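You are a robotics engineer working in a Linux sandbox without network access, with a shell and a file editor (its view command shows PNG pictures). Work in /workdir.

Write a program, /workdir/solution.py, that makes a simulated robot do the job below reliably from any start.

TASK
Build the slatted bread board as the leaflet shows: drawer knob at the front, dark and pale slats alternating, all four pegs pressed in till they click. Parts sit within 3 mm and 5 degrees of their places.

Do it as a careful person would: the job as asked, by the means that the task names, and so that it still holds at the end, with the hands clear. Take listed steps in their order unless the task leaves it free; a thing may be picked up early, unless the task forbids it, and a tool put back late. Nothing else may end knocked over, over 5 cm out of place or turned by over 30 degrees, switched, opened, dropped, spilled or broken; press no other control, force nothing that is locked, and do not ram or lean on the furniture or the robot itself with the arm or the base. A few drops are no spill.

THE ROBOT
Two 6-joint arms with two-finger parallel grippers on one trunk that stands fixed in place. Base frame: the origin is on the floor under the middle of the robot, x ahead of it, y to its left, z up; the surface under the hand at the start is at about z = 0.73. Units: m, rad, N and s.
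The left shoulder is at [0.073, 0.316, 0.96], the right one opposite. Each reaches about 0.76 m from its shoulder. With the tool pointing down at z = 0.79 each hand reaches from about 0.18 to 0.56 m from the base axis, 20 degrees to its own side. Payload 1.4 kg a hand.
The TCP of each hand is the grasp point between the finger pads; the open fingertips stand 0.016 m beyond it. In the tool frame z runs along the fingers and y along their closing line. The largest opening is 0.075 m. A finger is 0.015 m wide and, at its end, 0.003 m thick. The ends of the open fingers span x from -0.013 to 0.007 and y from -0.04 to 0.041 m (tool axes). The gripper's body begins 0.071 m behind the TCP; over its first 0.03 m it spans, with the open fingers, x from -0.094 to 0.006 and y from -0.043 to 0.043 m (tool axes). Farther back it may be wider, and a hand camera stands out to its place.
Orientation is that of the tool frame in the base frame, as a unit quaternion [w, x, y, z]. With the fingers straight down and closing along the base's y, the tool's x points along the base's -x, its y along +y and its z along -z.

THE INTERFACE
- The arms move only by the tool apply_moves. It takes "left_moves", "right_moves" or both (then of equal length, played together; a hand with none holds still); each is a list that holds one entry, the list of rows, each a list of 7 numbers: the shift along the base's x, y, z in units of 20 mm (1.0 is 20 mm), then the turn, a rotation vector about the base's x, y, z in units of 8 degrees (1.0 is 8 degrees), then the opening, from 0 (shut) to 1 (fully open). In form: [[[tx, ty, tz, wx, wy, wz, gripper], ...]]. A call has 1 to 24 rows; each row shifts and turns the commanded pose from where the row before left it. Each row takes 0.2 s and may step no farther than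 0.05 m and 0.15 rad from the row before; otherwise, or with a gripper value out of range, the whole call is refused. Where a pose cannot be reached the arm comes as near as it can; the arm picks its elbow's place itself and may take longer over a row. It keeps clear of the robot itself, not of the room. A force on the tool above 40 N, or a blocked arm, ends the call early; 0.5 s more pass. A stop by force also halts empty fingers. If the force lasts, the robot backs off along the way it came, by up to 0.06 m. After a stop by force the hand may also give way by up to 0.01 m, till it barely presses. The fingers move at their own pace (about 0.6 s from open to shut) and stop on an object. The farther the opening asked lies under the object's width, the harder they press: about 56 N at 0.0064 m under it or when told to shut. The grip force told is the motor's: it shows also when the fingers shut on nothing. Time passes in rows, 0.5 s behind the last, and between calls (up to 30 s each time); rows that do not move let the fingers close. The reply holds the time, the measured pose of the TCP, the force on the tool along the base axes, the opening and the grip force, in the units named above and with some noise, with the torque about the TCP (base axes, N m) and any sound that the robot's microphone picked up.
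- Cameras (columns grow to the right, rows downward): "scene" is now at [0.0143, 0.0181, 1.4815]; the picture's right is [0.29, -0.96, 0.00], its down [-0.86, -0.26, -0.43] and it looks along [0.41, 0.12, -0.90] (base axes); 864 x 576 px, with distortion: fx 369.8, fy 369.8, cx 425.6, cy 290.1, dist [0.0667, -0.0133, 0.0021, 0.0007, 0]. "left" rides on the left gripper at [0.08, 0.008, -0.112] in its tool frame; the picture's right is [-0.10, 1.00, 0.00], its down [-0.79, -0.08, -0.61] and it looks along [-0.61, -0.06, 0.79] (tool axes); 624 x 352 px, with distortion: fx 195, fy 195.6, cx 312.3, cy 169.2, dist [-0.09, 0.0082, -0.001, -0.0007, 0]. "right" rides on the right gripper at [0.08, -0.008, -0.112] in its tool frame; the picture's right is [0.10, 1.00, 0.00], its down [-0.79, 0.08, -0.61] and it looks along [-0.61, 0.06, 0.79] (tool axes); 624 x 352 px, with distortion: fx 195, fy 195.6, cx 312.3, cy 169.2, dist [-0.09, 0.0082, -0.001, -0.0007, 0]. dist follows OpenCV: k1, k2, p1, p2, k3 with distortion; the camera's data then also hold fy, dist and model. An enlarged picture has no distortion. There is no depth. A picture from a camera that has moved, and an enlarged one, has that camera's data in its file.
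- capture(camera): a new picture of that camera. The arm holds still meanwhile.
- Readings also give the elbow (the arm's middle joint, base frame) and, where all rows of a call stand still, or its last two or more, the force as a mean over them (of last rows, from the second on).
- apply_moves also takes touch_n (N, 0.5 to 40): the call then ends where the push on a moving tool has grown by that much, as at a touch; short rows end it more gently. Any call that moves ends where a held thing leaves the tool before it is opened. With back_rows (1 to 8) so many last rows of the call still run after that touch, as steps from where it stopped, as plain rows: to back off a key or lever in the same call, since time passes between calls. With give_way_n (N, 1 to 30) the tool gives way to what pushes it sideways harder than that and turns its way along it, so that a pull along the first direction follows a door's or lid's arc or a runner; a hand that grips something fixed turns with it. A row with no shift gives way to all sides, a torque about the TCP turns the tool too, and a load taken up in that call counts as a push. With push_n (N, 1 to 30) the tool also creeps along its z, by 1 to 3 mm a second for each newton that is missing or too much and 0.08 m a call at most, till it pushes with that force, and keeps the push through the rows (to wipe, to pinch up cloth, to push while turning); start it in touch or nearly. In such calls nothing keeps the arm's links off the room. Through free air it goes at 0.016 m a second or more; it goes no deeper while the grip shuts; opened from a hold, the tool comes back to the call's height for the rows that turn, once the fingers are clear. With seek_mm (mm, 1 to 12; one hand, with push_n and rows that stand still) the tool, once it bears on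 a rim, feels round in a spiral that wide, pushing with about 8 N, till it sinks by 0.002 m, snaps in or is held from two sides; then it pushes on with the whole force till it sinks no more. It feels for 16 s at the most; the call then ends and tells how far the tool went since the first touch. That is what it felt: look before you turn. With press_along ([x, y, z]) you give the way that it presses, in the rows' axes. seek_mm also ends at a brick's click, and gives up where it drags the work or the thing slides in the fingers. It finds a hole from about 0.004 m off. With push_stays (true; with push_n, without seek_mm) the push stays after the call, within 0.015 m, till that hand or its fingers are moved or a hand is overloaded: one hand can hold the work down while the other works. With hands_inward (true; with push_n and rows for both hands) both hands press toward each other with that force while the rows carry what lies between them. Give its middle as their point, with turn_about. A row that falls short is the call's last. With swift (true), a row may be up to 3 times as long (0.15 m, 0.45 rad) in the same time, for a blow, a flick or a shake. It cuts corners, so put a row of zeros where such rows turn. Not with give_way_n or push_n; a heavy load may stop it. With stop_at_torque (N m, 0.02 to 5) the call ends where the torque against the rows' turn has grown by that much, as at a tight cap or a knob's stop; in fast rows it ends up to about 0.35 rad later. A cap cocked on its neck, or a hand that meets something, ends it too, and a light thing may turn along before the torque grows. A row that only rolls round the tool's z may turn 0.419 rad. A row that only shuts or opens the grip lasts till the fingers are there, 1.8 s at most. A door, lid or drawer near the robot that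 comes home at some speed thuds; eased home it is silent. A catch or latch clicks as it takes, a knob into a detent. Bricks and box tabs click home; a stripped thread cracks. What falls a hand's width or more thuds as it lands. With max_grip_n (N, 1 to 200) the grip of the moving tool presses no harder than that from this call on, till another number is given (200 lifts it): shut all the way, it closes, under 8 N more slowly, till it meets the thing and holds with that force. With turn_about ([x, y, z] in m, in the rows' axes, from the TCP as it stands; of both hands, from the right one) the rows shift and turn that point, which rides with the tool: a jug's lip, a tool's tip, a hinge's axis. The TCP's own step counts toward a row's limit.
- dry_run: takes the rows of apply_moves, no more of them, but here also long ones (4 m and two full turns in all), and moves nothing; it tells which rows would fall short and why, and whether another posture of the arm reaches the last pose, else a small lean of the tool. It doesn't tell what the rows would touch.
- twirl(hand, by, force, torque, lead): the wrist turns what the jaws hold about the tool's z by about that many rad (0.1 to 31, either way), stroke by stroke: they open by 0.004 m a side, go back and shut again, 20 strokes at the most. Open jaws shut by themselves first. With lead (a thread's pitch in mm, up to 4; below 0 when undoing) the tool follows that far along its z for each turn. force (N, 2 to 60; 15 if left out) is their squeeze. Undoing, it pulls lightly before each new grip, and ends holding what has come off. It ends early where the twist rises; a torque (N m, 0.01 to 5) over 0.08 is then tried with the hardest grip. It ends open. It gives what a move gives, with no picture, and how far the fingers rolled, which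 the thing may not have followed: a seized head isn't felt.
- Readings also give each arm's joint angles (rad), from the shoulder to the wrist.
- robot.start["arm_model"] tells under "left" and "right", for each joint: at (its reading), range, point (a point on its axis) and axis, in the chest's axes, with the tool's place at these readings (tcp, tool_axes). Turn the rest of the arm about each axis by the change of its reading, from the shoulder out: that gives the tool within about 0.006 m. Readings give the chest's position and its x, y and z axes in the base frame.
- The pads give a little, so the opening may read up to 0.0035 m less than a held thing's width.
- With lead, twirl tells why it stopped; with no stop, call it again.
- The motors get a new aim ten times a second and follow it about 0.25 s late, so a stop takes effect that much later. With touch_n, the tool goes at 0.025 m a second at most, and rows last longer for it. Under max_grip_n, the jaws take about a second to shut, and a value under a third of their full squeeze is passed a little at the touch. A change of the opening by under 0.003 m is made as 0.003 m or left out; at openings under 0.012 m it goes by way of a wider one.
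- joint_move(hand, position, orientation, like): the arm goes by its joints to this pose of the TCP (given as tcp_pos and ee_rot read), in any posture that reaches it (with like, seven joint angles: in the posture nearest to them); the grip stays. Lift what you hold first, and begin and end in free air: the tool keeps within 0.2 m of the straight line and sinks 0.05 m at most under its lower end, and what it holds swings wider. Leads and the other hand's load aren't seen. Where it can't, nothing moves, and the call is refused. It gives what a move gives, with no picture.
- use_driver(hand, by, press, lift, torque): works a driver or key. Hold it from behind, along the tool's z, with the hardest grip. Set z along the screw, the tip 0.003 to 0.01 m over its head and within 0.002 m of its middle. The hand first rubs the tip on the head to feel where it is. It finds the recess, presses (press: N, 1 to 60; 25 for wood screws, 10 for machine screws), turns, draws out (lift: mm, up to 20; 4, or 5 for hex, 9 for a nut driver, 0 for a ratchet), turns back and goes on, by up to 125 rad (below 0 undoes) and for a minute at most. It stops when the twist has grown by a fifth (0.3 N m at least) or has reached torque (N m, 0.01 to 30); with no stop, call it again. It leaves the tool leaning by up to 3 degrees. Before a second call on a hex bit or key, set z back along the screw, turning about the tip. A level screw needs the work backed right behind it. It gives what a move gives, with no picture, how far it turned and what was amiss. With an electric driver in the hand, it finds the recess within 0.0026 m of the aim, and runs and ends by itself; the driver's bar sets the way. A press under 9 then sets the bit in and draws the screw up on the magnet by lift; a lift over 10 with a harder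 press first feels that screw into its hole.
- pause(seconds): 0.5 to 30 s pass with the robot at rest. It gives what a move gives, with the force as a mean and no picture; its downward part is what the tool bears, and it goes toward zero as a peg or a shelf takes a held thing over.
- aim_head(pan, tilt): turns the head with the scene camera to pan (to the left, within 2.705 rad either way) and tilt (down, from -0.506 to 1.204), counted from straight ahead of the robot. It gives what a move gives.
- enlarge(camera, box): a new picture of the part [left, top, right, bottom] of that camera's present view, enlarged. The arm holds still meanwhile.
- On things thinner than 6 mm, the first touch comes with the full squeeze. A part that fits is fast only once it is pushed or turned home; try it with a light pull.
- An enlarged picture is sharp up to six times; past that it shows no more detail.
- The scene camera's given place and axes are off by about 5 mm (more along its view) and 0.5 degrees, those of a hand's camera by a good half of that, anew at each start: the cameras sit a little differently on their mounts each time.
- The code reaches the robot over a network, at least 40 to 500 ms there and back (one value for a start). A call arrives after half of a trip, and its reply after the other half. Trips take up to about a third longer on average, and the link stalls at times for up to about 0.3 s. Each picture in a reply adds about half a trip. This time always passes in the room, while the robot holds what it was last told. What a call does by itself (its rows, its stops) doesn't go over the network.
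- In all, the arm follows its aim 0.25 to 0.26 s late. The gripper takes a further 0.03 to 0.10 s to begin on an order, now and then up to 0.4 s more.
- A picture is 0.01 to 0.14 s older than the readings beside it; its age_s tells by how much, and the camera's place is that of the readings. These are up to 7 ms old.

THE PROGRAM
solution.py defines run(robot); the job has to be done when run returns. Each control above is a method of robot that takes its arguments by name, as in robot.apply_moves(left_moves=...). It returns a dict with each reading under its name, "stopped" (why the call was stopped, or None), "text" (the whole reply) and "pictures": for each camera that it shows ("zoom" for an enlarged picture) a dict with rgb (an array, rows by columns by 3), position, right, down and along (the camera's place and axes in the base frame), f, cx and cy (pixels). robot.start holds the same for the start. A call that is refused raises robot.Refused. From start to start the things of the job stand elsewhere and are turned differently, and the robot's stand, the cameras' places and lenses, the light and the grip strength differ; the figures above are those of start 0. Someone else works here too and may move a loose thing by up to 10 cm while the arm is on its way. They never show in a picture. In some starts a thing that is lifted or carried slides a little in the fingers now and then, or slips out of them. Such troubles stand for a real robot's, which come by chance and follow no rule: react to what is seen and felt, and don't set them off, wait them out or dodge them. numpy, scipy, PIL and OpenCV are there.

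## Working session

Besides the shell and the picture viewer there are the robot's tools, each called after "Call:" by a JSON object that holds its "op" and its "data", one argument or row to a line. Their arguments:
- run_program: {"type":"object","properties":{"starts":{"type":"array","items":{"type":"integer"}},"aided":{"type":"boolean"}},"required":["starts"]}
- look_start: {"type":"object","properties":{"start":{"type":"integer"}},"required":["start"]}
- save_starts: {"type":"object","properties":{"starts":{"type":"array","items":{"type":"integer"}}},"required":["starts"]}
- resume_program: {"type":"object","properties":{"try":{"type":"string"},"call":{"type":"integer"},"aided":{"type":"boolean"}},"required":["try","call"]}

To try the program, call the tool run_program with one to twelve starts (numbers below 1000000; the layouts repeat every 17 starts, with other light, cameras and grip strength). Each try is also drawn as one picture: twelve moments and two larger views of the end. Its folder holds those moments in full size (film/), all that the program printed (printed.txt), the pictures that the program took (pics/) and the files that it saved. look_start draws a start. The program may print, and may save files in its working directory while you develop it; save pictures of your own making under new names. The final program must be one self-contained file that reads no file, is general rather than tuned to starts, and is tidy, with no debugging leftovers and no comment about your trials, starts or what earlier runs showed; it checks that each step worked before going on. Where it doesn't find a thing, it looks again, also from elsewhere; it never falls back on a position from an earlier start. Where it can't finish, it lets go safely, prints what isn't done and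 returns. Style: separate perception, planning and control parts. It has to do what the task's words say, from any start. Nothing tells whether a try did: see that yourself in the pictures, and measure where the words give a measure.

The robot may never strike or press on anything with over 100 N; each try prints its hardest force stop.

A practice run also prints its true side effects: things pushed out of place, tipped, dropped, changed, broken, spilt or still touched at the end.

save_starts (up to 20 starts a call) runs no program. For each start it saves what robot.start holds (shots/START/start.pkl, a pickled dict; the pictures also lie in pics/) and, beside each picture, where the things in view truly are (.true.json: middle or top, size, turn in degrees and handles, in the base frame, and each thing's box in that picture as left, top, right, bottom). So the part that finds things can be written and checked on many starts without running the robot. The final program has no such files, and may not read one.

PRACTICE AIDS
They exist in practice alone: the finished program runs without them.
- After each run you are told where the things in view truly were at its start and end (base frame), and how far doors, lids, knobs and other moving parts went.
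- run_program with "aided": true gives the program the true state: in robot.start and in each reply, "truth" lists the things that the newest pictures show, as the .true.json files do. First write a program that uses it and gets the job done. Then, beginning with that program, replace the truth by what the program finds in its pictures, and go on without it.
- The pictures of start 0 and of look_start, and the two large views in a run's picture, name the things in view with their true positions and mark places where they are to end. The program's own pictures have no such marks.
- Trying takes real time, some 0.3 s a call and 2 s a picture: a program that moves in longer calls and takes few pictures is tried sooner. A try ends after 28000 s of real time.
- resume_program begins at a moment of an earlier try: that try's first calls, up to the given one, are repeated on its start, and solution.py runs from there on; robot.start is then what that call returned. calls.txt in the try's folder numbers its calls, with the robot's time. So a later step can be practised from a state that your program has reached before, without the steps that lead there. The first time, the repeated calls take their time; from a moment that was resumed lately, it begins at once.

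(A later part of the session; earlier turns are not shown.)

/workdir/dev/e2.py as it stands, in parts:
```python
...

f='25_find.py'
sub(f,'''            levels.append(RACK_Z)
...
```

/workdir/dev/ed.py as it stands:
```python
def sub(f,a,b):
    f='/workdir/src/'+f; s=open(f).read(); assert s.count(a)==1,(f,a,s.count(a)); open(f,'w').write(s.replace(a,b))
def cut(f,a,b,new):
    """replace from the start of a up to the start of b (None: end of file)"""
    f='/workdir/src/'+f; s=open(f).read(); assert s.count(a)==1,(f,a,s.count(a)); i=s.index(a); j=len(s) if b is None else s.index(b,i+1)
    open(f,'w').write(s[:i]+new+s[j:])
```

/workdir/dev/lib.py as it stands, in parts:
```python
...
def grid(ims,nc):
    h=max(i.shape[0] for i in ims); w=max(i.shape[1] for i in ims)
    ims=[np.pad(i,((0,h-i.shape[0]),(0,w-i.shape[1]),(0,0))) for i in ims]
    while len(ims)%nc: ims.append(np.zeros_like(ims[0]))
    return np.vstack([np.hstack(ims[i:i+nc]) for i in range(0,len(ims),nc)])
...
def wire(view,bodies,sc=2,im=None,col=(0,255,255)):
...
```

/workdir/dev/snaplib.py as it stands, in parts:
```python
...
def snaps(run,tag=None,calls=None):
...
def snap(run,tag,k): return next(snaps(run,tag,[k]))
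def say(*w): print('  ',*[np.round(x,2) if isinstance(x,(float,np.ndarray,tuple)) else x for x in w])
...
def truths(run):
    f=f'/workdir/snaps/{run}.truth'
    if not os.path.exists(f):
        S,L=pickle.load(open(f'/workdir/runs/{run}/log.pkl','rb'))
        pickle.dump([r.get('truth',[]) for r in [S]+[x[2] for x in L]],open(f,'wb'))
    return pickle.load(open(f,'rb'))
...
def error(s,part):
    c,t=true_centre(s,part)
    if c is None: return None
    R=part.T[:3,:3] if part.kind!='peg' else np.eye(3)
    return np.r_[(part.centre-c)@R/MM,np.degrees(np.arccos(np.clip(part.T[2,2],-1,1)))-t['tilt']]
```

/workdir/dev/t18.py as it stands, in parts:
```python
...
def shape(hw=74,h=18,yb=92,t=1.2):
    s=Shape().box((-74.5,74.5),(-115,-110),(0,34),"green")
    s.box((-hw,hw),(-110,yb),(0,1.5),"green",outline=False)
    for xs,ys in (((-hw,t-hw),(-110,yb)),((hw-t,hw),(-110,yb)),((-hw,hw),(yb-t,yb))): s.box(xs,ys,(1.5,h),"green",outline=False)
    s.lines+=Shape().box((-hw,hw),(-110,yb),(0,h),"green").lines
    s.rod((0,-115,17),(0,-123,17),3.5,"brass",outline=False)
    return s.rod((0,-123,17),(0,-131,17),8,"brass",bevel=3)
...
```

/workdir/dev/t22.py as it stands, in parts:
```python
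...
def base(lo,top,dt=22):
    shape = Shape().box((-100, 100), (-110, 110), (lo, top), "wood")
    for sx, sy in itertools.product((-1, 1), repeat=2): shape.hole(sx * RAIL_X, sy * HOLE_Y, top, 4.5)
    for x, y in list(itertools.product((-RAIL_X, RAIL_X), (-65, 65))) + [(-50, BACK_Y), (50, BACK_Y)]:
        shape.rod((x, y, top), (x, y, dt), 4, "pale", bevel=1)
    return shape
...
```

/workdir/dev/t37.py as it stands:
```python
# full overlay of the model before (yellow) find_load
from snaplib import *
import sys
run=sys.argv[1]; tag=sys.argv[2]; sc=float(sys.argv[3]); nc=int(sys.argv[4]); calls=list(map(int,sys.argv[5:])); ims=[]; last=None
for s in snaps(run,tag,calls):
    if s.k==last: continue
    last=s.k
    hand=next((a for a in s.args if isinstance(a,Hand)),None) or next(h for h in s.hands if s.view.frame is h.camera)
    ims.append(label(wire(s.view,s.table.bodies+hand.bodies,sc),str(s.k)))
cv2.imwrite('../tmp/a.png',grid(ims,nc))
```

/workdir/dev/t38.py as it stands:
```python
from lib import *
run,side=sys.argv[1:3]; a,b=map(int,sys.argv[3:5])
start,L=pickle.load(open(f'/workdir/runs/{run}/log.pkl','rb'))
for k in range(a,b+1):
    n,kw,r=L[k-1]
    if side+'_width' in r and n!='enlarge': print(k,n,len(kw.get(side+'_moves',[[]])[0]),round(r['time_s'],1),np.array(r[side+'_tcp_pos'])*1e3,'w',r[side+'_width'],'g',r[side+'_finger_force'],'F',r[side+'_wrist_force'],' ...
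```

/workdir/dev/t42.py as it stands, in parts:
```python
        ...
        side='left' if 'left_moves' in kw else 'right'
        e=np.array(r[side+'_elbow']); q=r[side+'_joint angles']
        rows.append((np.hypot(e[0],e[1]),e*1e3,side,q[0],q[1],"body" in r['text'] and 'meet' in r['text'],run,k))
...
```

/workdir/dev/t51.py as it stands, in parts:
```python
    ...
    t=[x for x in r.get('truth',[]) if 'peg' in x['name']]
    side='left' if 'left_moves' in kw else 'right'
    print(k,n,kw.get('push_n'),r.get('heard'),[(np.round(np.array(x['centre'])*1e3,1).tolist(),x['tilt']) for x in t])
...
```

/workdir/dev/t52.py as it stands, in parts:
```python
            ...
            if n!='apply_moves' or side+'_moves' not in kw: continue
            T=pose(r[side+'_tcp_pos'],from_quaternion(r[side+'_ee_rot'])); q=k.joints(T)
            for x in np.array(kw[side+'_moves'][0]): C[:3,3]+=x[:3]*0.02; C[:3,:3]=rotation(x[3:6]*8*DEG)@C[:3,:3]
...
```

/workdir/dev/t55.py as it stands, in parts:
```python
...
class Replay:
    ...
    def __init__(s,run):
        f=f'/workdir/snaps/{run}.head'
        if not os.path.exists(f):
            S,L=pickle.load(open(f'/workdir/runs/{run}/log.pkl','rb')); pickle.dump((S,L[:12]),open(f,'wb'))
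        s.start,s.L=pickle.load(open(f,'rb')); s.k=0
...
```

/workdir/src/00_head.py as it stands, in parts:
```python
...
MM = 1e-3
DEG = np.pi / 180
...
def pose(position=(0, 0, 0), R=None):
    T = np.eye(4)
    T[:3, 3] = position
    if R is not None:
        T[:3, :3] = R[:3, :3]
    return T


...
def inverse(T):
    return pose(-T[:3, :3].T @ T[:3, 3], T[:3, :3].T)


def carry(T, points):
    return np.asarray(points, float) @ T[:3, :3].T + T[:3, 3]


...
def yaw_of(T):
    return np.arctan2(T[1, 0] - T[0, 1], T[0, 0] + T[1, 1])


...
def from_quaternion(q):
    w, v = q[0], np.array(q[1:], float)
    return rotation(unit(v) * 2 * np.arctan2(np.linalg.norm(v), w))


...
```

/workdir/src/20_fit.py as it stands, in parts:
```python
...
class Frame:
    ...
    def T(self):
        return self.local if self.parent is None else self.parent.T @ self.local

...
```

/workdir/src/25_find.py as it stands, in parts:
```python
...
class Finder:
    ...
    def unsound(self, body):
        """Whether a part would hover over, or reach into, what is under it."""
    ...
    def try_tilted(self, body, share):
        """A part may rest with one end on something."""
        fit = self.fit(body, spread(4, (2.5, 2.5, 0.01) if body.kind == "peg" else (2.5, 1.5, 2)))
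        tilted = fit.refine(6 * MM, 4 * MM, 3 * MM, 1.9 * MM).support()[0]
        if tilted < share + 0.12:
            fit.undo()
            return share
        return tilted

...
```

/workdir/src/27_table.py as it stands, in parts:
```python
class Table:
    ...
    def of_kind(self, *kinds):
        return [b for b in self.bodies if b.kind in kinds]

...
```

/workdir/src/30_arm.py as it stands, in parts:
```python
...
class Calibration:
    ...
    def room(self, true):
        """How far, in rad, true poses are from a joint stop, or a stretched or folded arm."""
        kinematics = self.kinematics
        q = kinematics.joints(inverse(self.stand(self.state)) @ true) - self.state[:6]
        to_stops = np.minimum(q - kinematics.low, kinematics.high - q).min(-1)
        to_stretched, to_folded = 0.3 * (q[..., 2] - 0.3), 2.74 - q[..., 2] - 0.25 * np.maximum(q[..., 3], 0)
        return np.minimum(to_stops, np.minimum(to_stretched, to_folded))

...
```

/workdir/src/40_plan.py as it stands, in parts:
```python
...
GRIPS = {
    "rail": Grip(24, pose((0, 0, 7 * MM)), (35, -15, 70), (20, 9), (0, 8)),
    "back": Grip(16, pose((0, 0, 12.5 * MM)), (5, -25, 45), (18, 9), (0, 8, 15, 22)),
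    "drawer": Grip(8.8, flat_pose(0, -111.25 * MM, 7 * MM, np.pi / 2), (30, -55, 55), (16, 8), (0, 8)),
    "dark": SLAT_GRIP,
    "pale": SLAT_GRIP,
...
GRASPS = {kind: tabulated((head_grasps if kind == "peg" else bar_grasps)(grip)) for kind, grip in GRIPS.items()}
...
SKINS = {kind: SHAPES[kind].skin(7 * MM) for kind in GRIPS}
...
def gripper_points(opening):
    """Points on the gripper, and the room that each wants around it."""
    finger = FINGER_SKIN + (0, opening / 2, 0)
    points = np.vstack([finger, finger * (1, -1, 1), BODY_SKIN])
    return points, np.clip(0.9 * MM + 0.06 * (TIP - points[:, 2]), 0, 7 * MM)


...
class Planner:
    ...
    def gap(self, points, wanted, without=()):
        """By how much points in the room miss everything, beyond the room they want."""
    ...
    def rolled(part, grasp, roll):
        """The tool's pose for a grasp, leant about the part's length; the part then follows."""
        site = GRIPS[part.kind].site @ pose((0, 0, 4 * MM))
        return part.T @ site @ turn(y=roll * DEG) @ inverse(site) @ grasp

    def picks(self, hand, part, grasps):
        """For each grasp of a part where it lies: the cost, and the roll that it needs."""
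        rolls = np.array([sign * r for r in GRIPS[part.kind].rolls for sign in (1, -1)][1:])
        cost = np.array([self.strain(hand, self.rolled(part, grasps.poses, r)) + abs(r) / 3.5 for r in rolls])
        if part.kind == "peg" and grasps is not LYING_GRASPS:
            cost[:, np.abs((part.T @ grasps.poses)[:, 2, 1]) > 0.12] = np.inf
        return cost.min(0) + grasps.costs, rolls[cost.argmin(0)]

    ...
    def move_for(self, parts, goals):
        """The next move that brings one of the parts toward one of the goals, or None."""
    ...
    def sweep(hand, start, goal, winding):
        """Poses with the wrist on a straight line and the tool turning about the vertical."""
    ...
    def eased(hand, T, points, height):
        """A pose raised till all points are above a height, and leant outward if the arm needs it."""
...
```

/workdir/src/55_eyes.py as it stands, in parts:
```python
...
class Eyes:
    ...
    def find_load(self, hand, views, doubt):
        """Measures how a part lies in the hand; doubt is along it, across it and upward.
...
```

```bash
cd /workdir/dev; cat > _e.py <<'E'
from ed import *
sub('25_find.py','''        if tilted < share + 0.12:''','''        if tilted < share + (0.25 if self.unsound(body) else 0.12):''')
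E
python3 _e.py; python3 t55.py 011_start18 011_start21; cat > t58.py <<'E'
# find_load against truth
from snaplib import *
import lib
rows=[]
for run in sys.argv[1:]:
    for s in snaps(run,'find_load'):
        hand,views,doubt=s.args; part=hand.load
        if len(views)<2 and np.linalg.norm((part.centre-s.table.base.centre)[:2])>0.16: continue
        e0=error(s,part)
        if e0 is None: continue
        N=[]; lib.note=lambda *w:N.append(w)
        ok=s.eyes.find_load(hand,views,doubt); e=error(s,part)
        rows.append((run,s.k,part.kind,e0,e))
        if np.abs(e[:3]).max()>2.5 or abs(e[3])>2.5: say(run[4:],s.k,part.kind,len(views),e0.round(1),e.round(1),[round(float(w[1]),2) for w in N],ok)
for kind in GRIPS:
    E=np.array([r[4] for r in rows if r[2]==kind])
    if len(E): say(kind,len(E),'mean',E.mean(0),'rms',np.sqrt((E**2).mean(0)))
E
python3 t58.py 011_start17 011_start18 011_start19 011_start21 011_start22 011_start23 > ../tmp/a.txt & python3 t58.py 011_start25 011_start29 011_start30 011_start31 011_start33 > ../tmp/b.txt; wait; cat ../tmp/a.txt ../tmp/b.txt | cut -c1-130
```

```text
011_start18 {} 4 [] 9
011_start21 {} 4 [('rail', [-0.4, 1.7, 0.1, 0.1]), ('pale', [-3.7, -1.5, 0.3, -0.7])] 7
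   start17 146 keeper 2 [ 0.1 -0.9 -2.5  0. ] [ 0.  -0.8 -2.7  0. ] [0.87] True
   start17 207 keeper 2 [-1.4  0.2  0.9 -3. ] [-1.5  0.2  0.8 -3. ] [0.67, 0.62] True
   start18 149 keeper 2 [ 0.9  1.4 -2.8 -1. ] [ 1.   1.2 -2.8 -1. ] [0.74] True
   start18 153 keeper 2 [ 0.8  1.4 -2.9 -1. ] [ 0.9  1.4 -2.8 -1. ] [0.73] True
   start18 252 peg 2 [-190.3   -5.6   47.    12. ] [-191.    -3.7   48.3   12.7] [0.79] True
   start18 255 peg 2 [-191.3   -2.8   30.3   13.2] [-191.6   -2.5   32.7   12.4] [0.69, 0.67] True
   start18 262 peg 2 [-195.6   -1.1   18.3   -1. ] [-195.6   -1.7   17.9   -1. ] [0.85] True
   start18 279 peg 1 [-162.8   67.7  -16.1   84.4] [-162.7   67.8  -16.2   84.4] [0.81] True
   start18 291 peg 1 [-167.9   65.6    0.9   84.3] [-168.5   65.6    0.5   83.9] [1.0] True
   start18 294 peg 2 [-194.2   -1.4   43.1   13.7] [-194.    -1.3   43.9   13.6] [0.96] True
   start18 297 peg 2 [-191.5   -2.2   28.1   13.3] [-191.7   -2.2   28.6   13.8] [0.85] True
   start18 305 peg 2 [-192.6   -5.1   43.7   13.4] [-192.5   -4.9   43.3   13.4] [0.96] True
   start18 309 peg 2 [-194.6   -5.2   29.4   13. ] [-194.9   -5.3   29.9   13.3] [0.84] True
   start18 318 peg 2 [-200.5    1.1   48.6   12.1] [-200.2    0.9   48.1   12.1] [0.93] True
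   start18 322 peg 2 [-199.     1.1   32.5   12.6] [-199.4    1.2   32.9   12.5] [0.85] True
   start18 331 peg 2 [-195.8    3.7   53.2   13.8] [-195.6    3.7   52.7   13.5] [0.96] True
   start18 335 peg 2 [-193.     0.8   31.6   13.3] [-192.9    0.9   32.1   13.4] [0.86] True
   start18 343 peg 2 [-144.3   95.6   24.1   12.7] [-144.2   95.7   23.7   12.5] [0.92] True
   start18 347 peg 2 [-144.8   96.3   10.    13.1] [-144.9   96.3   10.3   13.5] [0.85] True
   start18 369 peg 2 [-195.7   -8.9   40.2   12.4] [-195.8   -7.7   41.5   13. ] [0.75] True
   start18 372 peg 2 [-195.7   -5.2   29.9   13. ] [-195.6   -5.3   30.3   12.5] [0.79] True
   start18 381 peg 2 [-195.9   -0.5   18.4   -1. ] [-195.9   -0.8   18.2   -1. ] [0.86] True
   start18 389 peg 2 [-196.2   -3.8   19.2   -1. ] [-196.4   -3.6   19.7   -1. ] [0.83] True
   start19 226 peg 2 [-1.3 -0.8  2.3  0.7] [-1.8 -0.1  4.  -1.2] [0.84] True
   start19 235 peg 2 [-1.8 -1.8  3.5 -1. ] [-2.8 -0.8  3.8  0.9] [0.71] True
   start19 255 peg 2 [ -4.5 174.7  43.1   9.7] [ -4.1 174.6  42.4  10.3] [0.77] True
   start19 259 peg 2 [ -4.7 172.3  28.5   9.8] [ -4.5 172.4  28.4   9.4] [0.85] True
   start19 264 peg 2 [  0.1 171.   18.   -4. ] [  0.9 171.   17.8  -4. ] [0.87] True
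   start19 300 peg 2 [ 0.1 -1.2  2.   0.2] [-0.4 -1.8  2.6 -0.3] [0.86] True
   start19 307 peg 2 [ 0.5 -0.1  3.1  0. ] [-0.5 -1.1  3.1  0. ] [0.8] True
   start19 342 peg 2 [ -8.  178.7  44.4  13.2] [ -7.  176.9  45.1  16. ] [0.76] True
   start19 347 peg 2 [ 43.1 271.7  22.2  12.7] [ 42.4 273.   23.3  15.1] [0.97] True
   start19 350 peg 2 [ 43.  271.   12.2  13.4] [ 43.  270.5  13.1  13.4] [0.91] True
   start19 371 peg 2 [  4.9 171.3  42.   13. ] [  3.9 173.   43.8  13.2] [0.58, 0.72] True
   start19 374 peg 2 [  3.6 173.3  29.4  13.1] [  3.6 173.2  30.7  12.7] [0.75] True
   start19 382 peg 2 [ -2.6 176.6  18.2  -1. ] [ -1.7 175.7  17.   -1. ] [0.81] True
   start21 29 rail 2 [-0.   1.2  0.1  2.1] [-0.2  1.2  0.2  2.6] [0.77] True
   start21 117 keeper 1 [-0.5 -1.  -1.  -3. ] [-0.6 -1.1 -1.3 -3. ] [0.92] True
   start21 136 keeper 2 [ 0.5 -0.  -0.   2.1] [ 0.5 -0.5  1.1  2.6] [0.79] True
   start21 212 peg 2 [-190.   -10.    44.4   12.8] [-191.    -8.5   46.1   13.6] [0.75] True
   start21 215 peg 2 [-193.1   -7.9   29.5   13. ] [-193.5   -7.2   32.    12.1] [0.72] True
   start21 221 peg 2 [-196.9   -0.6   19.2   -0.4] [-196.8   -1.    19.     0. ] [0.82] True
   start21 240 peg 2 [-188.7    2.2   45.    13.3] [-188.3    2.4   43.9   12.6] [0.85] True
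   start21 243 peg 2 [-190.5   -1.1   29.3   14.3] [-190.8   -0.9   30.2   14.9] [0.9] True
   start21 250 peg 2 [-195.4   -2.1   20.     2.6] [-196.    -2.2   20.8    3.1] [0.73] True
   start22 252 peg 2 [ 4.1 -2.8 -1.2  0.1] [ 3.7 -2.5 -0.7 -0.9] [0.85] True
   start22 255 peg 2 [ 4.9 -2.9 -1.8 -0.9] [ 5.  -2.7 -1.6 -1.4] [0.81] True
   start22 264 peg 2 [ 4.5 -2.5 -2.5  0.6] [ 3.1  0.4 -0.3  0.3] [0.51, 0.73] True
   start22 268 peg 2 [ 3.2  0.5  0.3 -1.1] [ 2.7  1.1  1.4 -1.3] [0.82] True
   start22 275 peg 2 [ 2.2 -0.1  1.1 -5. ] [ 2.2 -0.2  1.2 -5. ] [0.73] True
   start22 315 peg 2 [ 0.8  1.  -2.7 -0.3] [ 0.4  0.8 -3.  -0.3] [0.45, 0.52] True
   start22 345 peg 2 [-193.8    4.4   46.    12.3] [-193.3    4.5   45.6   11.6] [0.7] True
   start22 348 peg 2 [-189.2   -4.7   31.6   12.7] [-189.2   -4.5   31.8   13.3] [0.84] True
   start22 357 peg 2 [-192.6    4.2   43.5   13.2] [-192.5    3.7   42.4   13.4] [0.79] True
   start22 361 peg 2 [-192.6   -0.4   29.9   12.7] [-192.3    0.1   30.7   12.2] [0.58, 0.58] True
   start22 370 peg 2 [-194.8   -4.6   23.1   -1. ] [-194.8   -4.8   23.1   -1. ] [0.73] True
   start22 379 peg 2 [-195.5   -3.9   20.2    0. ] [-195.6   -5.    19.8    0. ] [0.63, 0.84] True
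   start22 385 peg 2 [-195.4   -4.5   20.7    0. ] [-195.2   -4.5   20.5    0. ] [0.75] True
   start22 392 peg 2 [-196.2   -5.    18.9    0. ] [-195.8   -4.9   18.7    0. ] [0.73] True
   start22 425 peg 2 [-196.5   -9.2   41.2   13.2] [-196.2   -8.4   41.9   12.6] [0.91] True
   start22 429 peg 2 [-199.6  -10.9   28.7   11.8] [-199.1  -10.    29.1   11.8] [0.95] True
   start22 438 peg 2 [-196.    -5.1   19.1   -2. ] [-195.9   -4.3   19.1   -2. ] [0.97] True
   start23 157 peg 2 [ 1.2 -4.   1.7  0. ] [ 1.2 -4.   1.7 -0.1] [0.81] True
   start23 160 peg 2 [ 0.8 -2.5  1.  -0.3] [ 0.8 -2.5  3.1 -0.6] [0.86] True
   start23 169 peg 2 [ 1.1 -2.2  3.2  0. ] [-0.7 -0.9  3.2  3.2] [0.73] True
   start23 192 peg 2 [ 2.9 -0.2 -0.7  1.2] [ 2.9 -0.1 -0.5  0.6] [0.83] True
   start23 200 peg 2 [ 1.9  1.  -1.9 -1. ] [ 2.8  1.  -2.1 -0.7] [0.85] True
   start23 219 peg 2 [-193.7    6.2   43.7   12.1] [-194.     6.1   44.    12. ] [0.85] True
   start23 222 peg 2 [-193.     7.6   29.8   11.8] [-193.2    7.2   29.    11.5] [0.83] True
   start23 230 peg 2 [-196.3    0.2   18.4   -2. ] [-195.3    1.4   18.6    0.6] [0.83] True
   start23 249 peg 1 [-104.9  -69.9  -16.6   84.5] [-104.7  -69.9  -16.8   84.6] [0.93] True
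   start23 262 peg 1 [-101.8  -70.7    2.5   84.2] [-101.4  -70.2    2.    83.8] [1.0] True
   start23 265 peg 2 [-199.4   -2.7   43.9   13.4] [-199.5   -3.2   44.3   13.4] [0.84] True
   start23 268 peg 2 [-199.    -2.3   32.6   13.1] [-199.    -2.4   33.1   13.1] [0.83] True
   start23 275 peg 2 [-196.7    1.4   19.7   -1. ] [-196.3    2.5   19.     0.2] [0.8] True
   rail 32 mean [-0.02  0.05  0.28 -0.15] rms [0.51 0.76 0.46 0.93]
   keeper 32 mean [-0.16  0.07 -0.62 -0.52] rms [0.84 0.91 1.27 1.33]
   peg 90 mean [-90.18  20.54  16.79   8.73] rms [131.73  66.44  24.44  19.52]
   start25 26 rail 1 [-0.8  9.2 -1.3 -1.5] [-0.8  9.1 -1.3 -2. ] [0.55, 0.71] True
   start25 30 rail 2 [-0.6  9.8 -1.2 -2. ] [-0.6  9.7 -0.6 -2. ] [0.39, 0.41] True
   start25 40 rail 1 [-1.4 10.  -1.1 -2. ] [-1.3  9.9 -1.4 -2. ] [0.51, 0.67] True
   start25 44 rail 1 [-1.  10.3 -1.6 -2. ] [-0.4  8.5 -0.7 -2. ] [0.58, 0.75] True
   start25 56 rail 1 [ 0.2  8.3 -0.6 -2. ] [ 0.1  8.1 -1.  -2. ] [0.69, 0.74] True
   start25 59 rail 2 [ 0.2  7.9 -1.3 -2. ] [-0.1  7.6 -0.8 -2. ] [0.51, 0.52] True
   start25 71 rail 1 [-0.3  6.7 -0.4 -2. ] [-0.3  6.6 -0.8 -2. ] [0.69, 0.7] True
   start25 74 rail 1 [-0.8  7.6 -1.8 -1. ] [-0.8  7.3 -1.5 -1. ] [0.69, 0.72] True
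   start25 86 rail 1 [-0.4  6.8 -0.6 -2. ] [-0.4  6.7 -0.6 -2. ] [0.72] True
   start29 26 rail 1 [52.1 70.5 -0.1 -1. ] [52.1 70.2  0.2 -1. ] [0.79] True
   start29 38 rail 1 [53.6 66.1  2.7 -5. ] [54.5 66.5 -5.4 -0.9] [0.86] True
   start29 43 rail 1 [ 11.4 -87.3   0.3  -2. ] [ 11.4 -86.5   1.2  -2. ] [0.82] True
   start30 150 keeper 2 [-0.2  1.2 -2.9  0.8] [ 0.   0.9 -2.6  0.8] [0.68, 0.71] True
   start30 154 keeper 2 [ 0.7  0.4 -3.  -1. ] [ 0.9  0.3 -3.  -1. ] [0.76] True
   start30 170 keeper 2 [ -0.8  -0.2  -1.8 -17. ] [ -0.7  -0.2  -1.9 -17. ] [0.76] True
   start30 173 keeper 2 [ -1.5   0.1  -2.1 -18. ] [ -1.4   0.2  -2.1 -18. ] [0.67, 0.64] True
   start30 193 peg 2 [-0.1  4.1 -0.7 -0. ] [-0.9  0.2  1.3 -3.4] [0.57, 0.63] True
   start30 204 peg 2 [-1.  -0.8  2.  -2. ] [-1.  -0.7  3.3 -2. ] [0.73] True
   start30 223 peg 2 [ 2.1  0.1 -0.3  0.1] [ 2.5 -0.  -1.1  1. ] [0.81] True
   start30 234 peg 2 [ 2.2  0.1 -1.4  2.3] [ 2.8  0.  -1.6  2.8] [0.83] True
   start30 252 peg 2 [-193.5   -9.3   41.4   13.1] [-193.5   -8.8   41.6   12.8] [0.77] True
   start30 255 peg 2 [-193.    -9.9   30.8   12.7] [-192.8   -9.7   31.3   12.7] [0.77] True
   start30 262 peg 2 [-199.8  -11.4   44.4   13.2] [-200.1  -11.6   43.9   13. ] [0.84] True
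   start30 265 peg 2 [-200.6   -9.5   29.9   13.2] [-200.6   -9.8   29.7   13.3] [0.89] True
   start30 271 peg 2 [-192.8   -7.    40.9   12.7] [-192.5   -6.3   41.4   12.5] [0.75] True
   start30 274 peg 2 [-193.7   -7.4   31.1   13.2] [-193.7   -7.8   31.1   13.7] [0.87] True
   start30 282 peg 2 [-199.6  -10.    43.4   13. ] [-199.9  -10.2   43.1   12.9] [0.88] True
   start30 285 peg 2 [-201.1   -4.6   29.5   13.2] [-200.8   -4.6   29.2   13.2] [0.95] True
   start30 293 peg 2 [-110.9   91.    25.6   13.1] [-110.4   92.3   27.7   14.5] [0.82] True
   start30 296 peg 2 [-112.4   92.8   13.3   13.5] [-112.4   92.5   13.9   12.8] [0.92] True
   start30 333 peg 2 [-187.5   -3.8   42.4   12.8] [-186.8   -2.8   43.2   11.9] [0.77] True
   start30 336 peg 2 [-192.4   -8.4   29.9   13.2] [-192.4   -8.3   29.9   13. ] [0.79] True
   start30 345 peg 2 [-195.8  -15.    21.9    1.3] [-196.3  -15.5   21.5    1.8] [0.82] True
   start30 365 peg 2 [-192.9  -16.7   45.    12.7] [-192.9  -16.8   44.9   12.9] [0.84] True
   start30 368 peg 2 [-191.8  -13.8   33.6   13.2] [-191.9  -13.5   33.4   13.9] [0.69, 0.73] True
   start30 375 peg 2 [-194.   -15.4   19.2    2.3] [-193.4  -15.7   19.4    2.6] [0.76] True
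   start30 386 peg 2 [-112.6   99.    21.2   15.7] [-114.6   98.9   23.    19.2] [0.6, 0.82] True
   start30 390 peg 2 [-107.    98.3    9.    14.3] [-108.5   98.3    9.9   18. ] [0.77] True
   start30 399 peg 2 [-113.6  101.2   22.7   13.4] [-114.   100.8   24.5   12.9] [0.78] True
   start30 403 peg 2 [-111.8   98.7   11.7   13.8] [-112.    98.9   10.6   13.3] [0.95] True
   start30 412 peg 2 [-110.2  107.6   20.4   12.6] [-117.9  109.3   21.2   22.7] [0.5, 0.88] True
   start30 416 peg 2 [-110.2  103.8    9.4   13.2] [-109.7  103.4    8.1   13.3] [0.95] True
   start30 441 peg 2 [-103.9   92.9   22.5   13.1] [-104.6   93.7   23.6   15.1] [0.88] True
   start30 444 peg 2 [-104.4   93.8    8.2   13.5] [-104.4   93.9    8.5   13.6] [0.85] True
   start31 186 peg 2 [-0.5  0.5  2.   0.6] [-0.6  0.6  2.6  0.6] [0.85] True
   start31 241 peg 2 [-192.9   -4.1   42.7   11.6] [-193.2   -3.3   43.6   12.1] [0.61, 0.78] True
   start31 246 peg 2 [-213.9   96.2   23.5   12.7] [-213.9   96.2   24.2   12.3] [0.88] True
   start31 249 peg 2 [-215.3   96.7    9.7   12.9] [-215.3   96.8   10.4   12.6] [0.89] True
   start31 272 peg 2 [-191.4   -2.4   42.7   11.6] [-191.5   -1.7   43.5   12.3] [0.8] True
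   start31 277 peg 2 [-216.5   99.2   22.4   13. ] [-216.8   99.2   22.7   12.6] [0.92] True
   start31 280 peg 2 [-214.4   98.6    9.9   12.5] [-214.4   98.7   10.3   12.2] [0.94] True
   start31 302 peg 2 [-189.8    0.1   42.5   12. ] [-189.5    0.1   42.8   11.7] [0.8] True
   start31 305 peg 2 [-191.6   -0.    31.7   11.9] [-191.6   -0.    31.4   12.1] [0.86] True
   start31 313 peg 2 [-195.    -0.3   19.9   -2. ] [-196.     0.8   20.7   -1.2] [0.73] True
   start31 333 peg 2 [-191.3   -2.2   42.7   12.7] [-191.7   -1.4   43.    13. ] [0.78] True
   start31 336 peg 2 [-192.1   -1.3   29.9   12.9] [-191.6   -1.5   30.3   12.4] [0.86] True
   start31 344 peg 2 [-196.     1.3   19.4   -1. ] [-196.1    1.2   19.3   -1. ] [0.93] True
   start33 133 keeper 2 [ 0.2 -0.6 -3.3 -1. ] [ 0.2 -0.7 -3.3 -1. ] [0.95] True
   rail 41 mean [ 2.8   2.98 -0.2  -0.84] rms [11.92 20.63  1.07  1.17]
   keeper 12 mean [ 0.04  0.23 -1.62 -3.19] rms [0.64 0.75 2.03 7.17]
   peg 48 mean [-129.86   25.58   20.96    9.05] rms [153.89  53.34  26.07  11.28]
```

```bash
cd /workdir/dev; cat > t59.py <<'E'
from snaplib import *
s=snap('011_start27','move_for',23); parts,goals=s.args; P=s.planner
for b in s.table.of_kind('rail','drawer','base','keeper'): say(b.kind,b.centre/MM,yaw_of(b.T)/DEG)
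for part in parts:
    G=GRASPS['rail']
    for hand in s.hands:
        pick,rolls=P.picks(hand,part,G); ok=np.isfinite(pick)
        gaps=[]
        for n in np.flatnonzero(ok):
            pts,w=gripper_points(33*MM); gaps.append(P.gap(carry(P.rolled(part,G.poses[n],rolls[n]),pts),w))
        say(hand.side,ok.sum(),max(gaps,default=-1)/MM)
    say('move',P.move_for([part],goals))
cv2.imwrite('../tmp/a.png',grid([wire(v,s.table.bodies,0.7) for v in s.tiles[:2]],2))
s=snap('011_start29','route',95); hand,goal=s.args; P=s.planner
say('fence',s.table.fence,'start',hand.frame.T[:3,3],'goal',goal[:3,3],goal[:3,2],hand.model.room(goal),'base',s.table.base.centre)
start,(points,_)=hand.frame.T,gripper_points(hand.opening)
points=np.vstack([points[::3],carry(hand.load.local,SKINS['rail'])])
swing=yaw_of(goal@inverse(start)); floor=min(carry(T,points)[:,2].min() for T in (start,goal))
for height in floor+np.arange(0,0.16,0.03):
  for winding in sorted(swing+np.array([0,2,-2])*np.pi,key=abs)[:2]:
    across=[P.eased(hand,T,points,height) for T in P.sweep(hand,start,goal,winding)]
    say(height,winding/DEG,hand.model.room(np.array(across)).min(),min(P.gap(carry(T,points),14*MM,[hand.load]) for T in across)/MM,max(carry(T,points)[:,0].max() for T in across))
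E
python3 t59.py | cut -c1-200
```

```text
   base [487.48  39.69 742.07] -91.5
   drawer [ 378.01 -331.9   755.  ] -89.67
   rail [ 377.5  -200.15  755.02] -89.63
   keeper [ 523.62 -261.16  750.51] 0.24
   keeper [ 573.67 -260.87  750.51] 0.29
   rail [ 365.51 -162.18  755.02] -88.87
   left 60 -0.83
   right 126 -0.35
   move None
   left 23 -2.97
   right 126 -0.19
   move None
   fence [[-1.   -0.47  0.73]
 [ 0.65  0.69  2.  ]] start [ 0.28 -0.09  0.8 ] goal [0.51 0.18 0.79] [ 0.17 -0.02 -0.99] 0.17 base [0.54 0.09 0.74]
   0.77 -5.88 0.14 -18.12 0.66
   0.77 354.12 -1.05 -18.9 0.66
   0.8 -5.88 0.14 -17.72 0.66
   0.8 354.12 -1.05 -17.72 0.66
   0.83 -5.88 0.13 -17.72 0.66
   0.83 354.12 -1.06 -17.72 0.66
   0.86 -5.88 0.1 -17.72 0.66
   0.86 354.12 -1.06 -17.72 0.66
   0.89 -5.88 0.06 -17.72 0.66
   0.89 354.12 -1.06 -17.72 0.66
   0.92 -5.88 0.03 -18.47 0.66
   0.92 354.12 -1.06 -18.47 0.66
```

View /workdir/tmp/a.png

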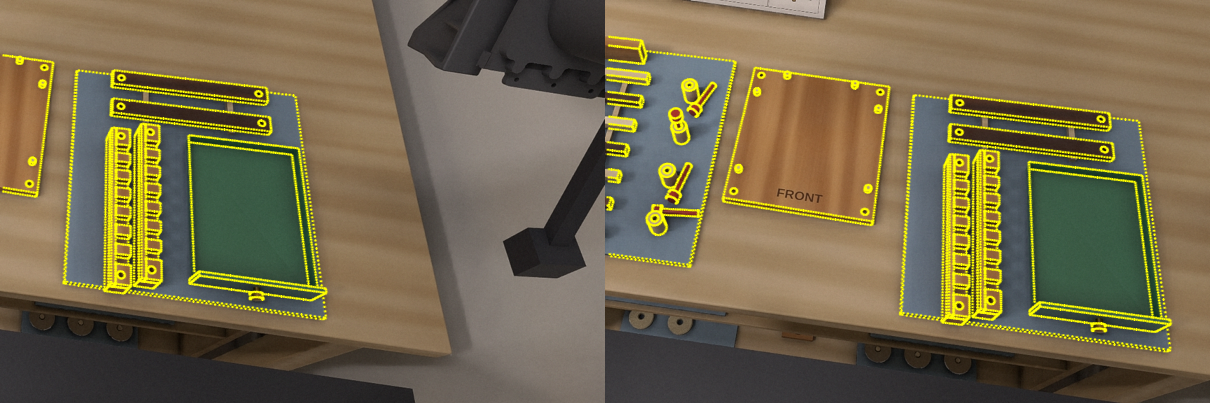

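```bash
cd /workdir/dev; awk '$1>=175 && $1<=219' ../runs/011_start33/notes.txt | grep -v "check\|board" | cut -c1-110 | head -24; python3 t38.py 011_start33 left 176 182; python3 t37.py 011_start33 "find_part" 1.1 2 177 179 189 191
```

```text
175 230 MOVE back right peg left 10.22 0 True w 16.00 p 75.00
177 237 seen peg 0.93 [ 0.9 30. ] [ 0.5  0.  -0.2  0.   0.3 -0. ]
179 239 seen peg 0.85 [ 0.8 33. ] [ 0.1  0.   0.  -0.   0.2 -0. ]
181 241 SETBACK something holds the left hand back
187 246 MOVE back right peg left 10.32 0 True w 16.00 p 75.00
189 254 seen peg 0.96 [ 1. 25.] [ 0.3  0.  -0.1  0.  -0.8 -0. ]
191 256 seen peg 0.79 [ 0.8 34. ] [-0.1  0.  -0.3  0.   0.  -0. ]
193 258 SETBACK something holds the left hand back
199 263 MOVE back right peg left 10.42 0 True w 16.00 p 65.00
201 272 look? 0.54 751 [ 0.9 -0.9 -0.3  0.1 -0.1  0. ]
201 272 look? 0.54 751 [ 0.9 -0.9 -0.3  0.1 -0.1  0. ]
201 272 SETBACK the left camera doesn't show what it should
207 275 gone dark [  0.2 199. ] 0 [405.  475.5 752. ]
207 275 gone dark [  0.2 146. ] 0 [321.5 477.6 752. ]
207 275 gone pale [  0.4 200. ] 0 [445.8 474.2 752. ]
207 275 gone pale [  0.1 195. ] 0 [361.7 476.3 752. ]
207 275 MOVE back right peg left 10.15 0 True w 8.00 p 85.00
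209 290 look? 0.29 543 [ 1.7  0.3 -0.2  0.1 -0.  -0.1]
209 290 look? 0.28 539 [ 2.3 -0.  -0.4  0.1 -0.  -0.2]
209 290 SETBACK the left camera doesn't show what it should
215 293 MOVE back right peg left 10.84 0 True w 8.00 p 95.00
217 307 look? 0.29 532 [-1.6  0.7  0.2  0.2  0.2  0. ]
217 307 look? 0.34 538 [-1.9 -4.9  0.7 -0.1  0.2 -0.5]
217 307 SETBACK the left camera doesn't show what it should
176 apply_moves 13 236.8 [244.9 344.2 802.8] w 0.027 g 0.1 F [-0.9, 0.3, 0.1] T [-0.03, 0.0, 0.01]  
178 apply_moves 4 238.7 [247.2 344.6 773.7] w 0.027 g 0.1 F [-0.6, 0.2, 0.2] T [0.03, 0.0, 0.0]  
180 apply_moves 3 240.0 [247.3 343.7 773. ] w 0.027 g 0.0 F [0.3, 1.8, 0.5] T [0.03, 0.03, 0.02]  REACH
181 apply_moves 3 241.0 [247.3 343.7 773. ] w 0.027 g 0.1 F [-0.1, 0.4, 0.6] T [0.04, 0.02, -0.04]  REACH
182 apply_moves 4 242.4 [247.3 344.1 807.7] w 0.027 g 0.0 F [0.5, 0.5, -1.6] T [-0.04, -0.02, 0.02]  
```

View /workdir/tmp/a.png

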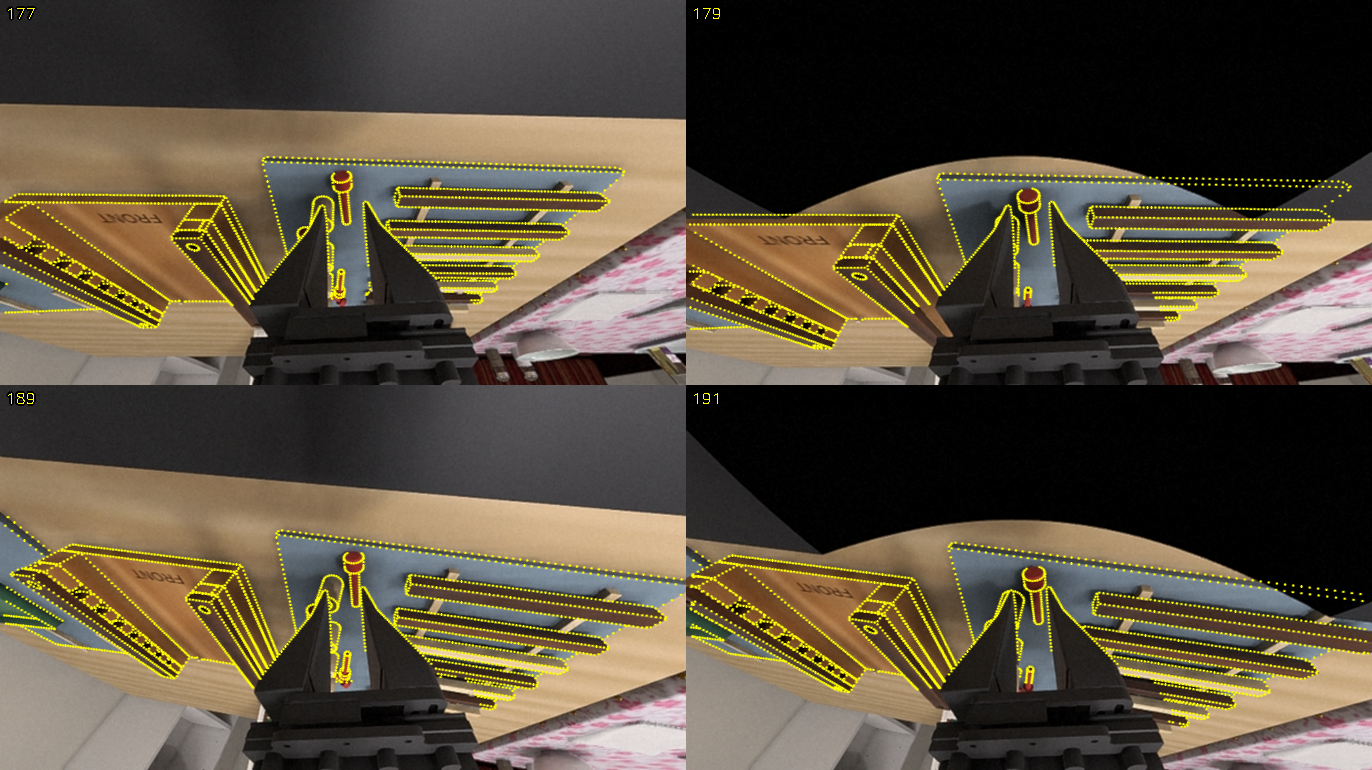

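```bash
cd /workdir/dev; cat > t60.py <<'E'
from lib import *
import re
for run in sys.argv[1:]:
    S,L=pickle.load(open(f'/workdir/runs/{run}/log.pkl','rb')); last=-9
    for i,(n,kw,r) in enumerate(L):
        t=[l for l in r['text'].split('truth')[0].split('\n') if 'reach' in l]
        if t:
            side='left' if 'left_moves' in kw else 'right'
            T=pose(r[side+'_tcp_pos'],from_quaternion(r[side+'_ee_rot']))
            if i-last>3: print(run[:3],run[9:],i+1,side[0],'tcp',(T[:3,3]*1e3).round(),'cam',(carry(T,(0.09,0,-0.115))*1e3).round(),np.array(r[side+'_joint angles'])[[0,1,3,4,5,6]],re.sub(r'\s+',' ',t[0])[:int(os.environ.get('N',0))])
            last=i
    del S,L
E
N=400 python3 t60.py 011_start33; python3 t60.py $(ls ../runs | grep -E '^01[01]_') | cut -c1-130
```

```text
011 33 180 l tcp [247. 344. 773.] cam [138. 336. 870.] [-0.21  0.1   2.67  0.2   1.55 -0.15] left hand out of reach, approached as far as the arm can: row 1 (row 1: the arm would meet the robot's body; short by 0.003 m and 0.0 rad)
011 33 190 l tcp [250. 346. 777.] cam [139. 353. 871.] [-0.36  0.12  2.62  0.25  1.36 -0.25] left hand out of reach, approached as far as the arm can: row 4 (row 4: the arm would meet the robot's body; short by 0.004 m and 0.0 rad)
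011 33 203 l tcp [254. 347. 860.] cam [126. 334. 930.] [-0.25 -0.41  2.64  0.5   1.52 -0.15] left hand out of reach, approached as far as the arm can: row 3 (row 3: the arm would meet the robot's body; short by 0.031 m and 0.07 rad)
011 33 208 l tcp [243. 330. 782.] cam [126. 330. 869.] [-0.17 -0.04  2.76  0.16  1.51 -0.16] left hand out of reach, approached as far as the arm can: row 3 (row 3: the arm would meet the robot's body; short by 0.018 m and 0.035 rad)
011 33 216 l tcp [235. 315. 773.] cam [126. 325. 870.] [-0.13  0.05  2.72  0.2   1.49 -0.15] left hand out of reach, approached as far as the arm can: row 3 (row 3: the arm would meet the robot's body; short by 0.005 m and 0.017 rad)
010 8 28 l tcp [ 313. -167.  804.] cam [ 178. -149.  856.] [1.15 0.99 1.08 0.77 2.04 0.94] 
010 8 36 l tcp [ 300. -148.  814.] cam [ 164. -141.  866.] [1.17 0.96 1.09 0.89 2.08 1.02] 
010 9 43 l tcp [ 294. -138.  813.] cam [ 159. -124.  868.] [1.15 0.79 1.41 0.62 1.99 1.02] 
010 9 59 l tcp [ 296. -175.  794.] cam [ 168. -173.  864.] [1.15 1.05 0.97 0.9  1.93 1.14] 
011 18 300 l tcp [290. 150. 851.] cam [153. 103. 867.] [ 0.87 -0.09  2.57  0.27  2.28  1.09] 
011 18 310 l tcp [288. 136. 854.] cam [152.  86. 866.] [0.97 0.13 2.32 0.58 2.4  1.18] 
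011 18 324 l tcp [279. 159. 864.] cam [140. 115. 871.] [ 0.86 -0.38  2.81  0.06  2.25  1.09] 
011 33 180 l tcp [247. 344. 773.] cam [138. 336. 870.] [-0.21  0.1   2.67  0.2   1.55 -0.15] 
011 33 190 l tcp [250. 346. 777.] cam [139. 353. 871.] [-0.36  0.12  2.62  0.25  1.36 -0.25] 
011 33 203 l tcp [254. 347. 860.] cam [126. 334. 930.] [-0.25 -0.41  2.64  0.5   1.52 -0.15] 
011 33 208 l tcp [243. 330. 782.] cam [126. 330. 869.] [-0.17 -0.04  2.76  0.16  1.51 -0.16] 
011 33 216 l tcp [235. 315. 773.] cam [126. 325. 870.] [-0.13  0.05  2.72  0.2   1.49 -0.15] 
```

```bash
cd /workdir/runs/011_start33; ls film | head -20; python3 -c "
import cv2,glob
f=sorted(glob.glob('film/*'))
im=cv2.imread(f[-3]); print(im.shape,f[-3]); cv2.imwrite('/workdir/tmp/a.png',cv2.resize(im,None,fx=900/im.shape[1],fy=900/im.shape[1]))"
```

```text
00_0s.png
01_19s.png
02_41s.png
03_58s.png
04_76s.png
05_95s.png
06_127s.png
07_153s.png
08_184s.png
09_219s.png
10_272s.png
11_310s.png
(400, 640, 3) film/09_219s.png
```

View /workdir/tmp/a.png

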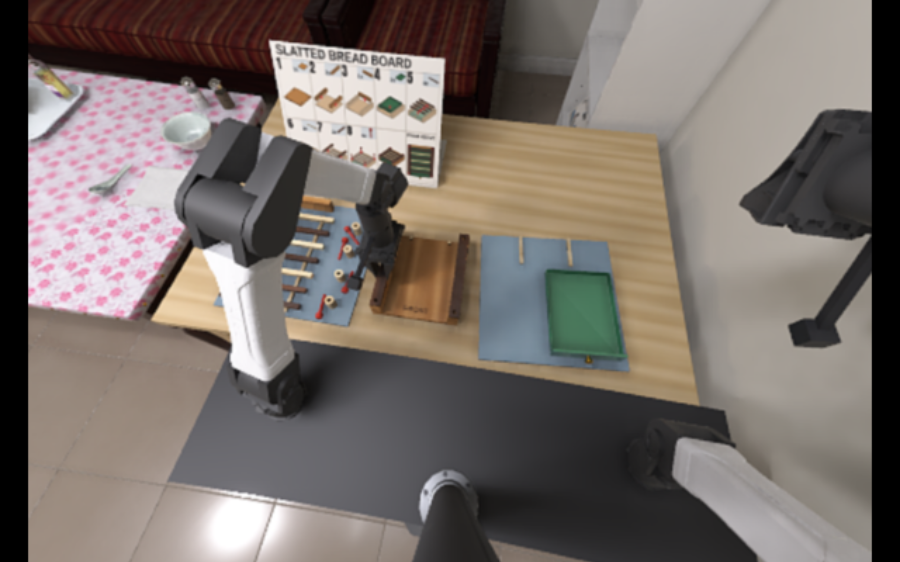

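```bash
cd /workdir/dev; python3 - <<'E'
from snaplib import *
T=truths('011_start33')
for k in (198,199,200,201,202,203,204,207):
    print(k,[(t['name'][0],*np.round(np.array(t['centre'][:2])*1e3).astype(int).tolist(),t['yaw']) for t in T[k] if 'slat' in t['name']][:7])
E
python3 t38.py 011_start33 left 193 204 | cut -c1-110; python3 t37.py 011_start33 "route" 1.0 2 201
```

```text
198 [('d', 265, 485, -91.0), ('p', 429, 483, -91.0), ('d', 306, 485, -91.0), ('p', 347, 484, -91.0), ('d', 388, 484, -91.0), ('p', 511, 482, -91.0), ('d', 470, 482, -91.0)]
199 [('d', 265, 485, -91.0), ('p', 429, 483, -91.0), ('d', 306, 485, -91.0), ('p', 347, 484, -91.0), ('d', 388, 484, -91.0), ('p', 511, 482, -91.0), ('d', 470, 482, -91.0)]
200 [('d', 265, 485, -91.0), ('p', 429, 483, -91.0), ('d', 306, 485, -91.0), ('p', 347, 484, -91.0), ('d', 388, 484, -91.0), ('p', 511, 482, -91.0), ('d', 470, 482, -91.0)]
201 [('d', 265, 485, -91.0), ('p', 429, 483, -91.0), ('d', 306, 485, -91.0), ('p', 347, 484, -91.0), ('d', 388, 484, -91.0), ('p', 511, 482, -91.0), ('d', 470, 482, -91.0)]
202 [('d', 265, 485, -91.0), ('p', 429, 483, -91.0), ('d', 306, 485, -91.0), ('p', 347, 484, -91.0), ('d', 388, 484, -91.0), ('p', 511, 482, -91.0), ('d', 470, 482, -91.0)]
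203 [('d', 265, 485, -91.0), ('p', 429, 483, -91.0), ('d', 306, 485, -91.0), ('p', 347, 484, -91.0), ('d', 388, 484, -91.0), ('p', 511, 482, -91.0), ('d', 470, 482, -91.0)]
204 [('d', 265, 485, -91.0), ('p', 429, 483, -91.0), ('d', 306, 485, -91.0), ('p', 347, 484, -91.0), ('d', 388, 484, -91.0), ('p', 511, 482, -91.0), ('d', 470, 482, -91.0)]
207 [('d', 265, 485, -91.0), ('p', 429, 483, -91.0), ('d', 306, 485, -91.0), ('p', 347, 484, -91.0), ('d', 388, 484, -91.0), ('p', 511, 482, -91.0), ('d', 470, 482, -91.0)]
193 apply_moves 3 258.2 [250.3 346.  775.8] w 0.023 g 0.1 F [0.0, -0.2, 0.9] T [0.02, 0.03, 0.06]  REACH
194 apply_moves 4 259.7 [249.5 345.9 809.3] w 0.023 g 0.1 F [0.8, -0.4, -0.3] T [0.05, 0.02, -0.01]  
195 apply_moves 13 262.9 [ 301.2  415.8 1160.5] w 0.023 g 0.1 F [0.1, -0.8, -1.0] T [0.02, 0.0, 0.01]  
200 apply_moves 13 271.9 [248.6 345.  803.9] w 0.0281 g 0.0 F [-1.1, 0.1, 2.0] T [-0.03, 0.02, 0.0]  
202 apply_moves 4 273.9 [248.4 345.2 837.8] w 0.0281 g 0.0 F [1.5, 0.6, -0.4] T [0.03, -0.05, 0.03]  
203 apply_moves 12 275.1 [253.7 347.2 859.6] w 0.0281 g 0.1 F [0.2, -0.6, -0.6] T [-0.04, 0.03, -0.01]  REACHTraceback (most recent call last):
  File "/workdir/dev/t37.py", line 10, in <module>
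    cv2.imwrite('../tmp/a.png',grid(ims,nc))
                               ~~~~^^^^^^^^
  File "/workdir/dev/lib.py", line 13, in grid
    h=max(i.shape[0] for i in ims); w=max(i.shape[1] for i in ims)
ValueError: max() iterable argument is empty
```

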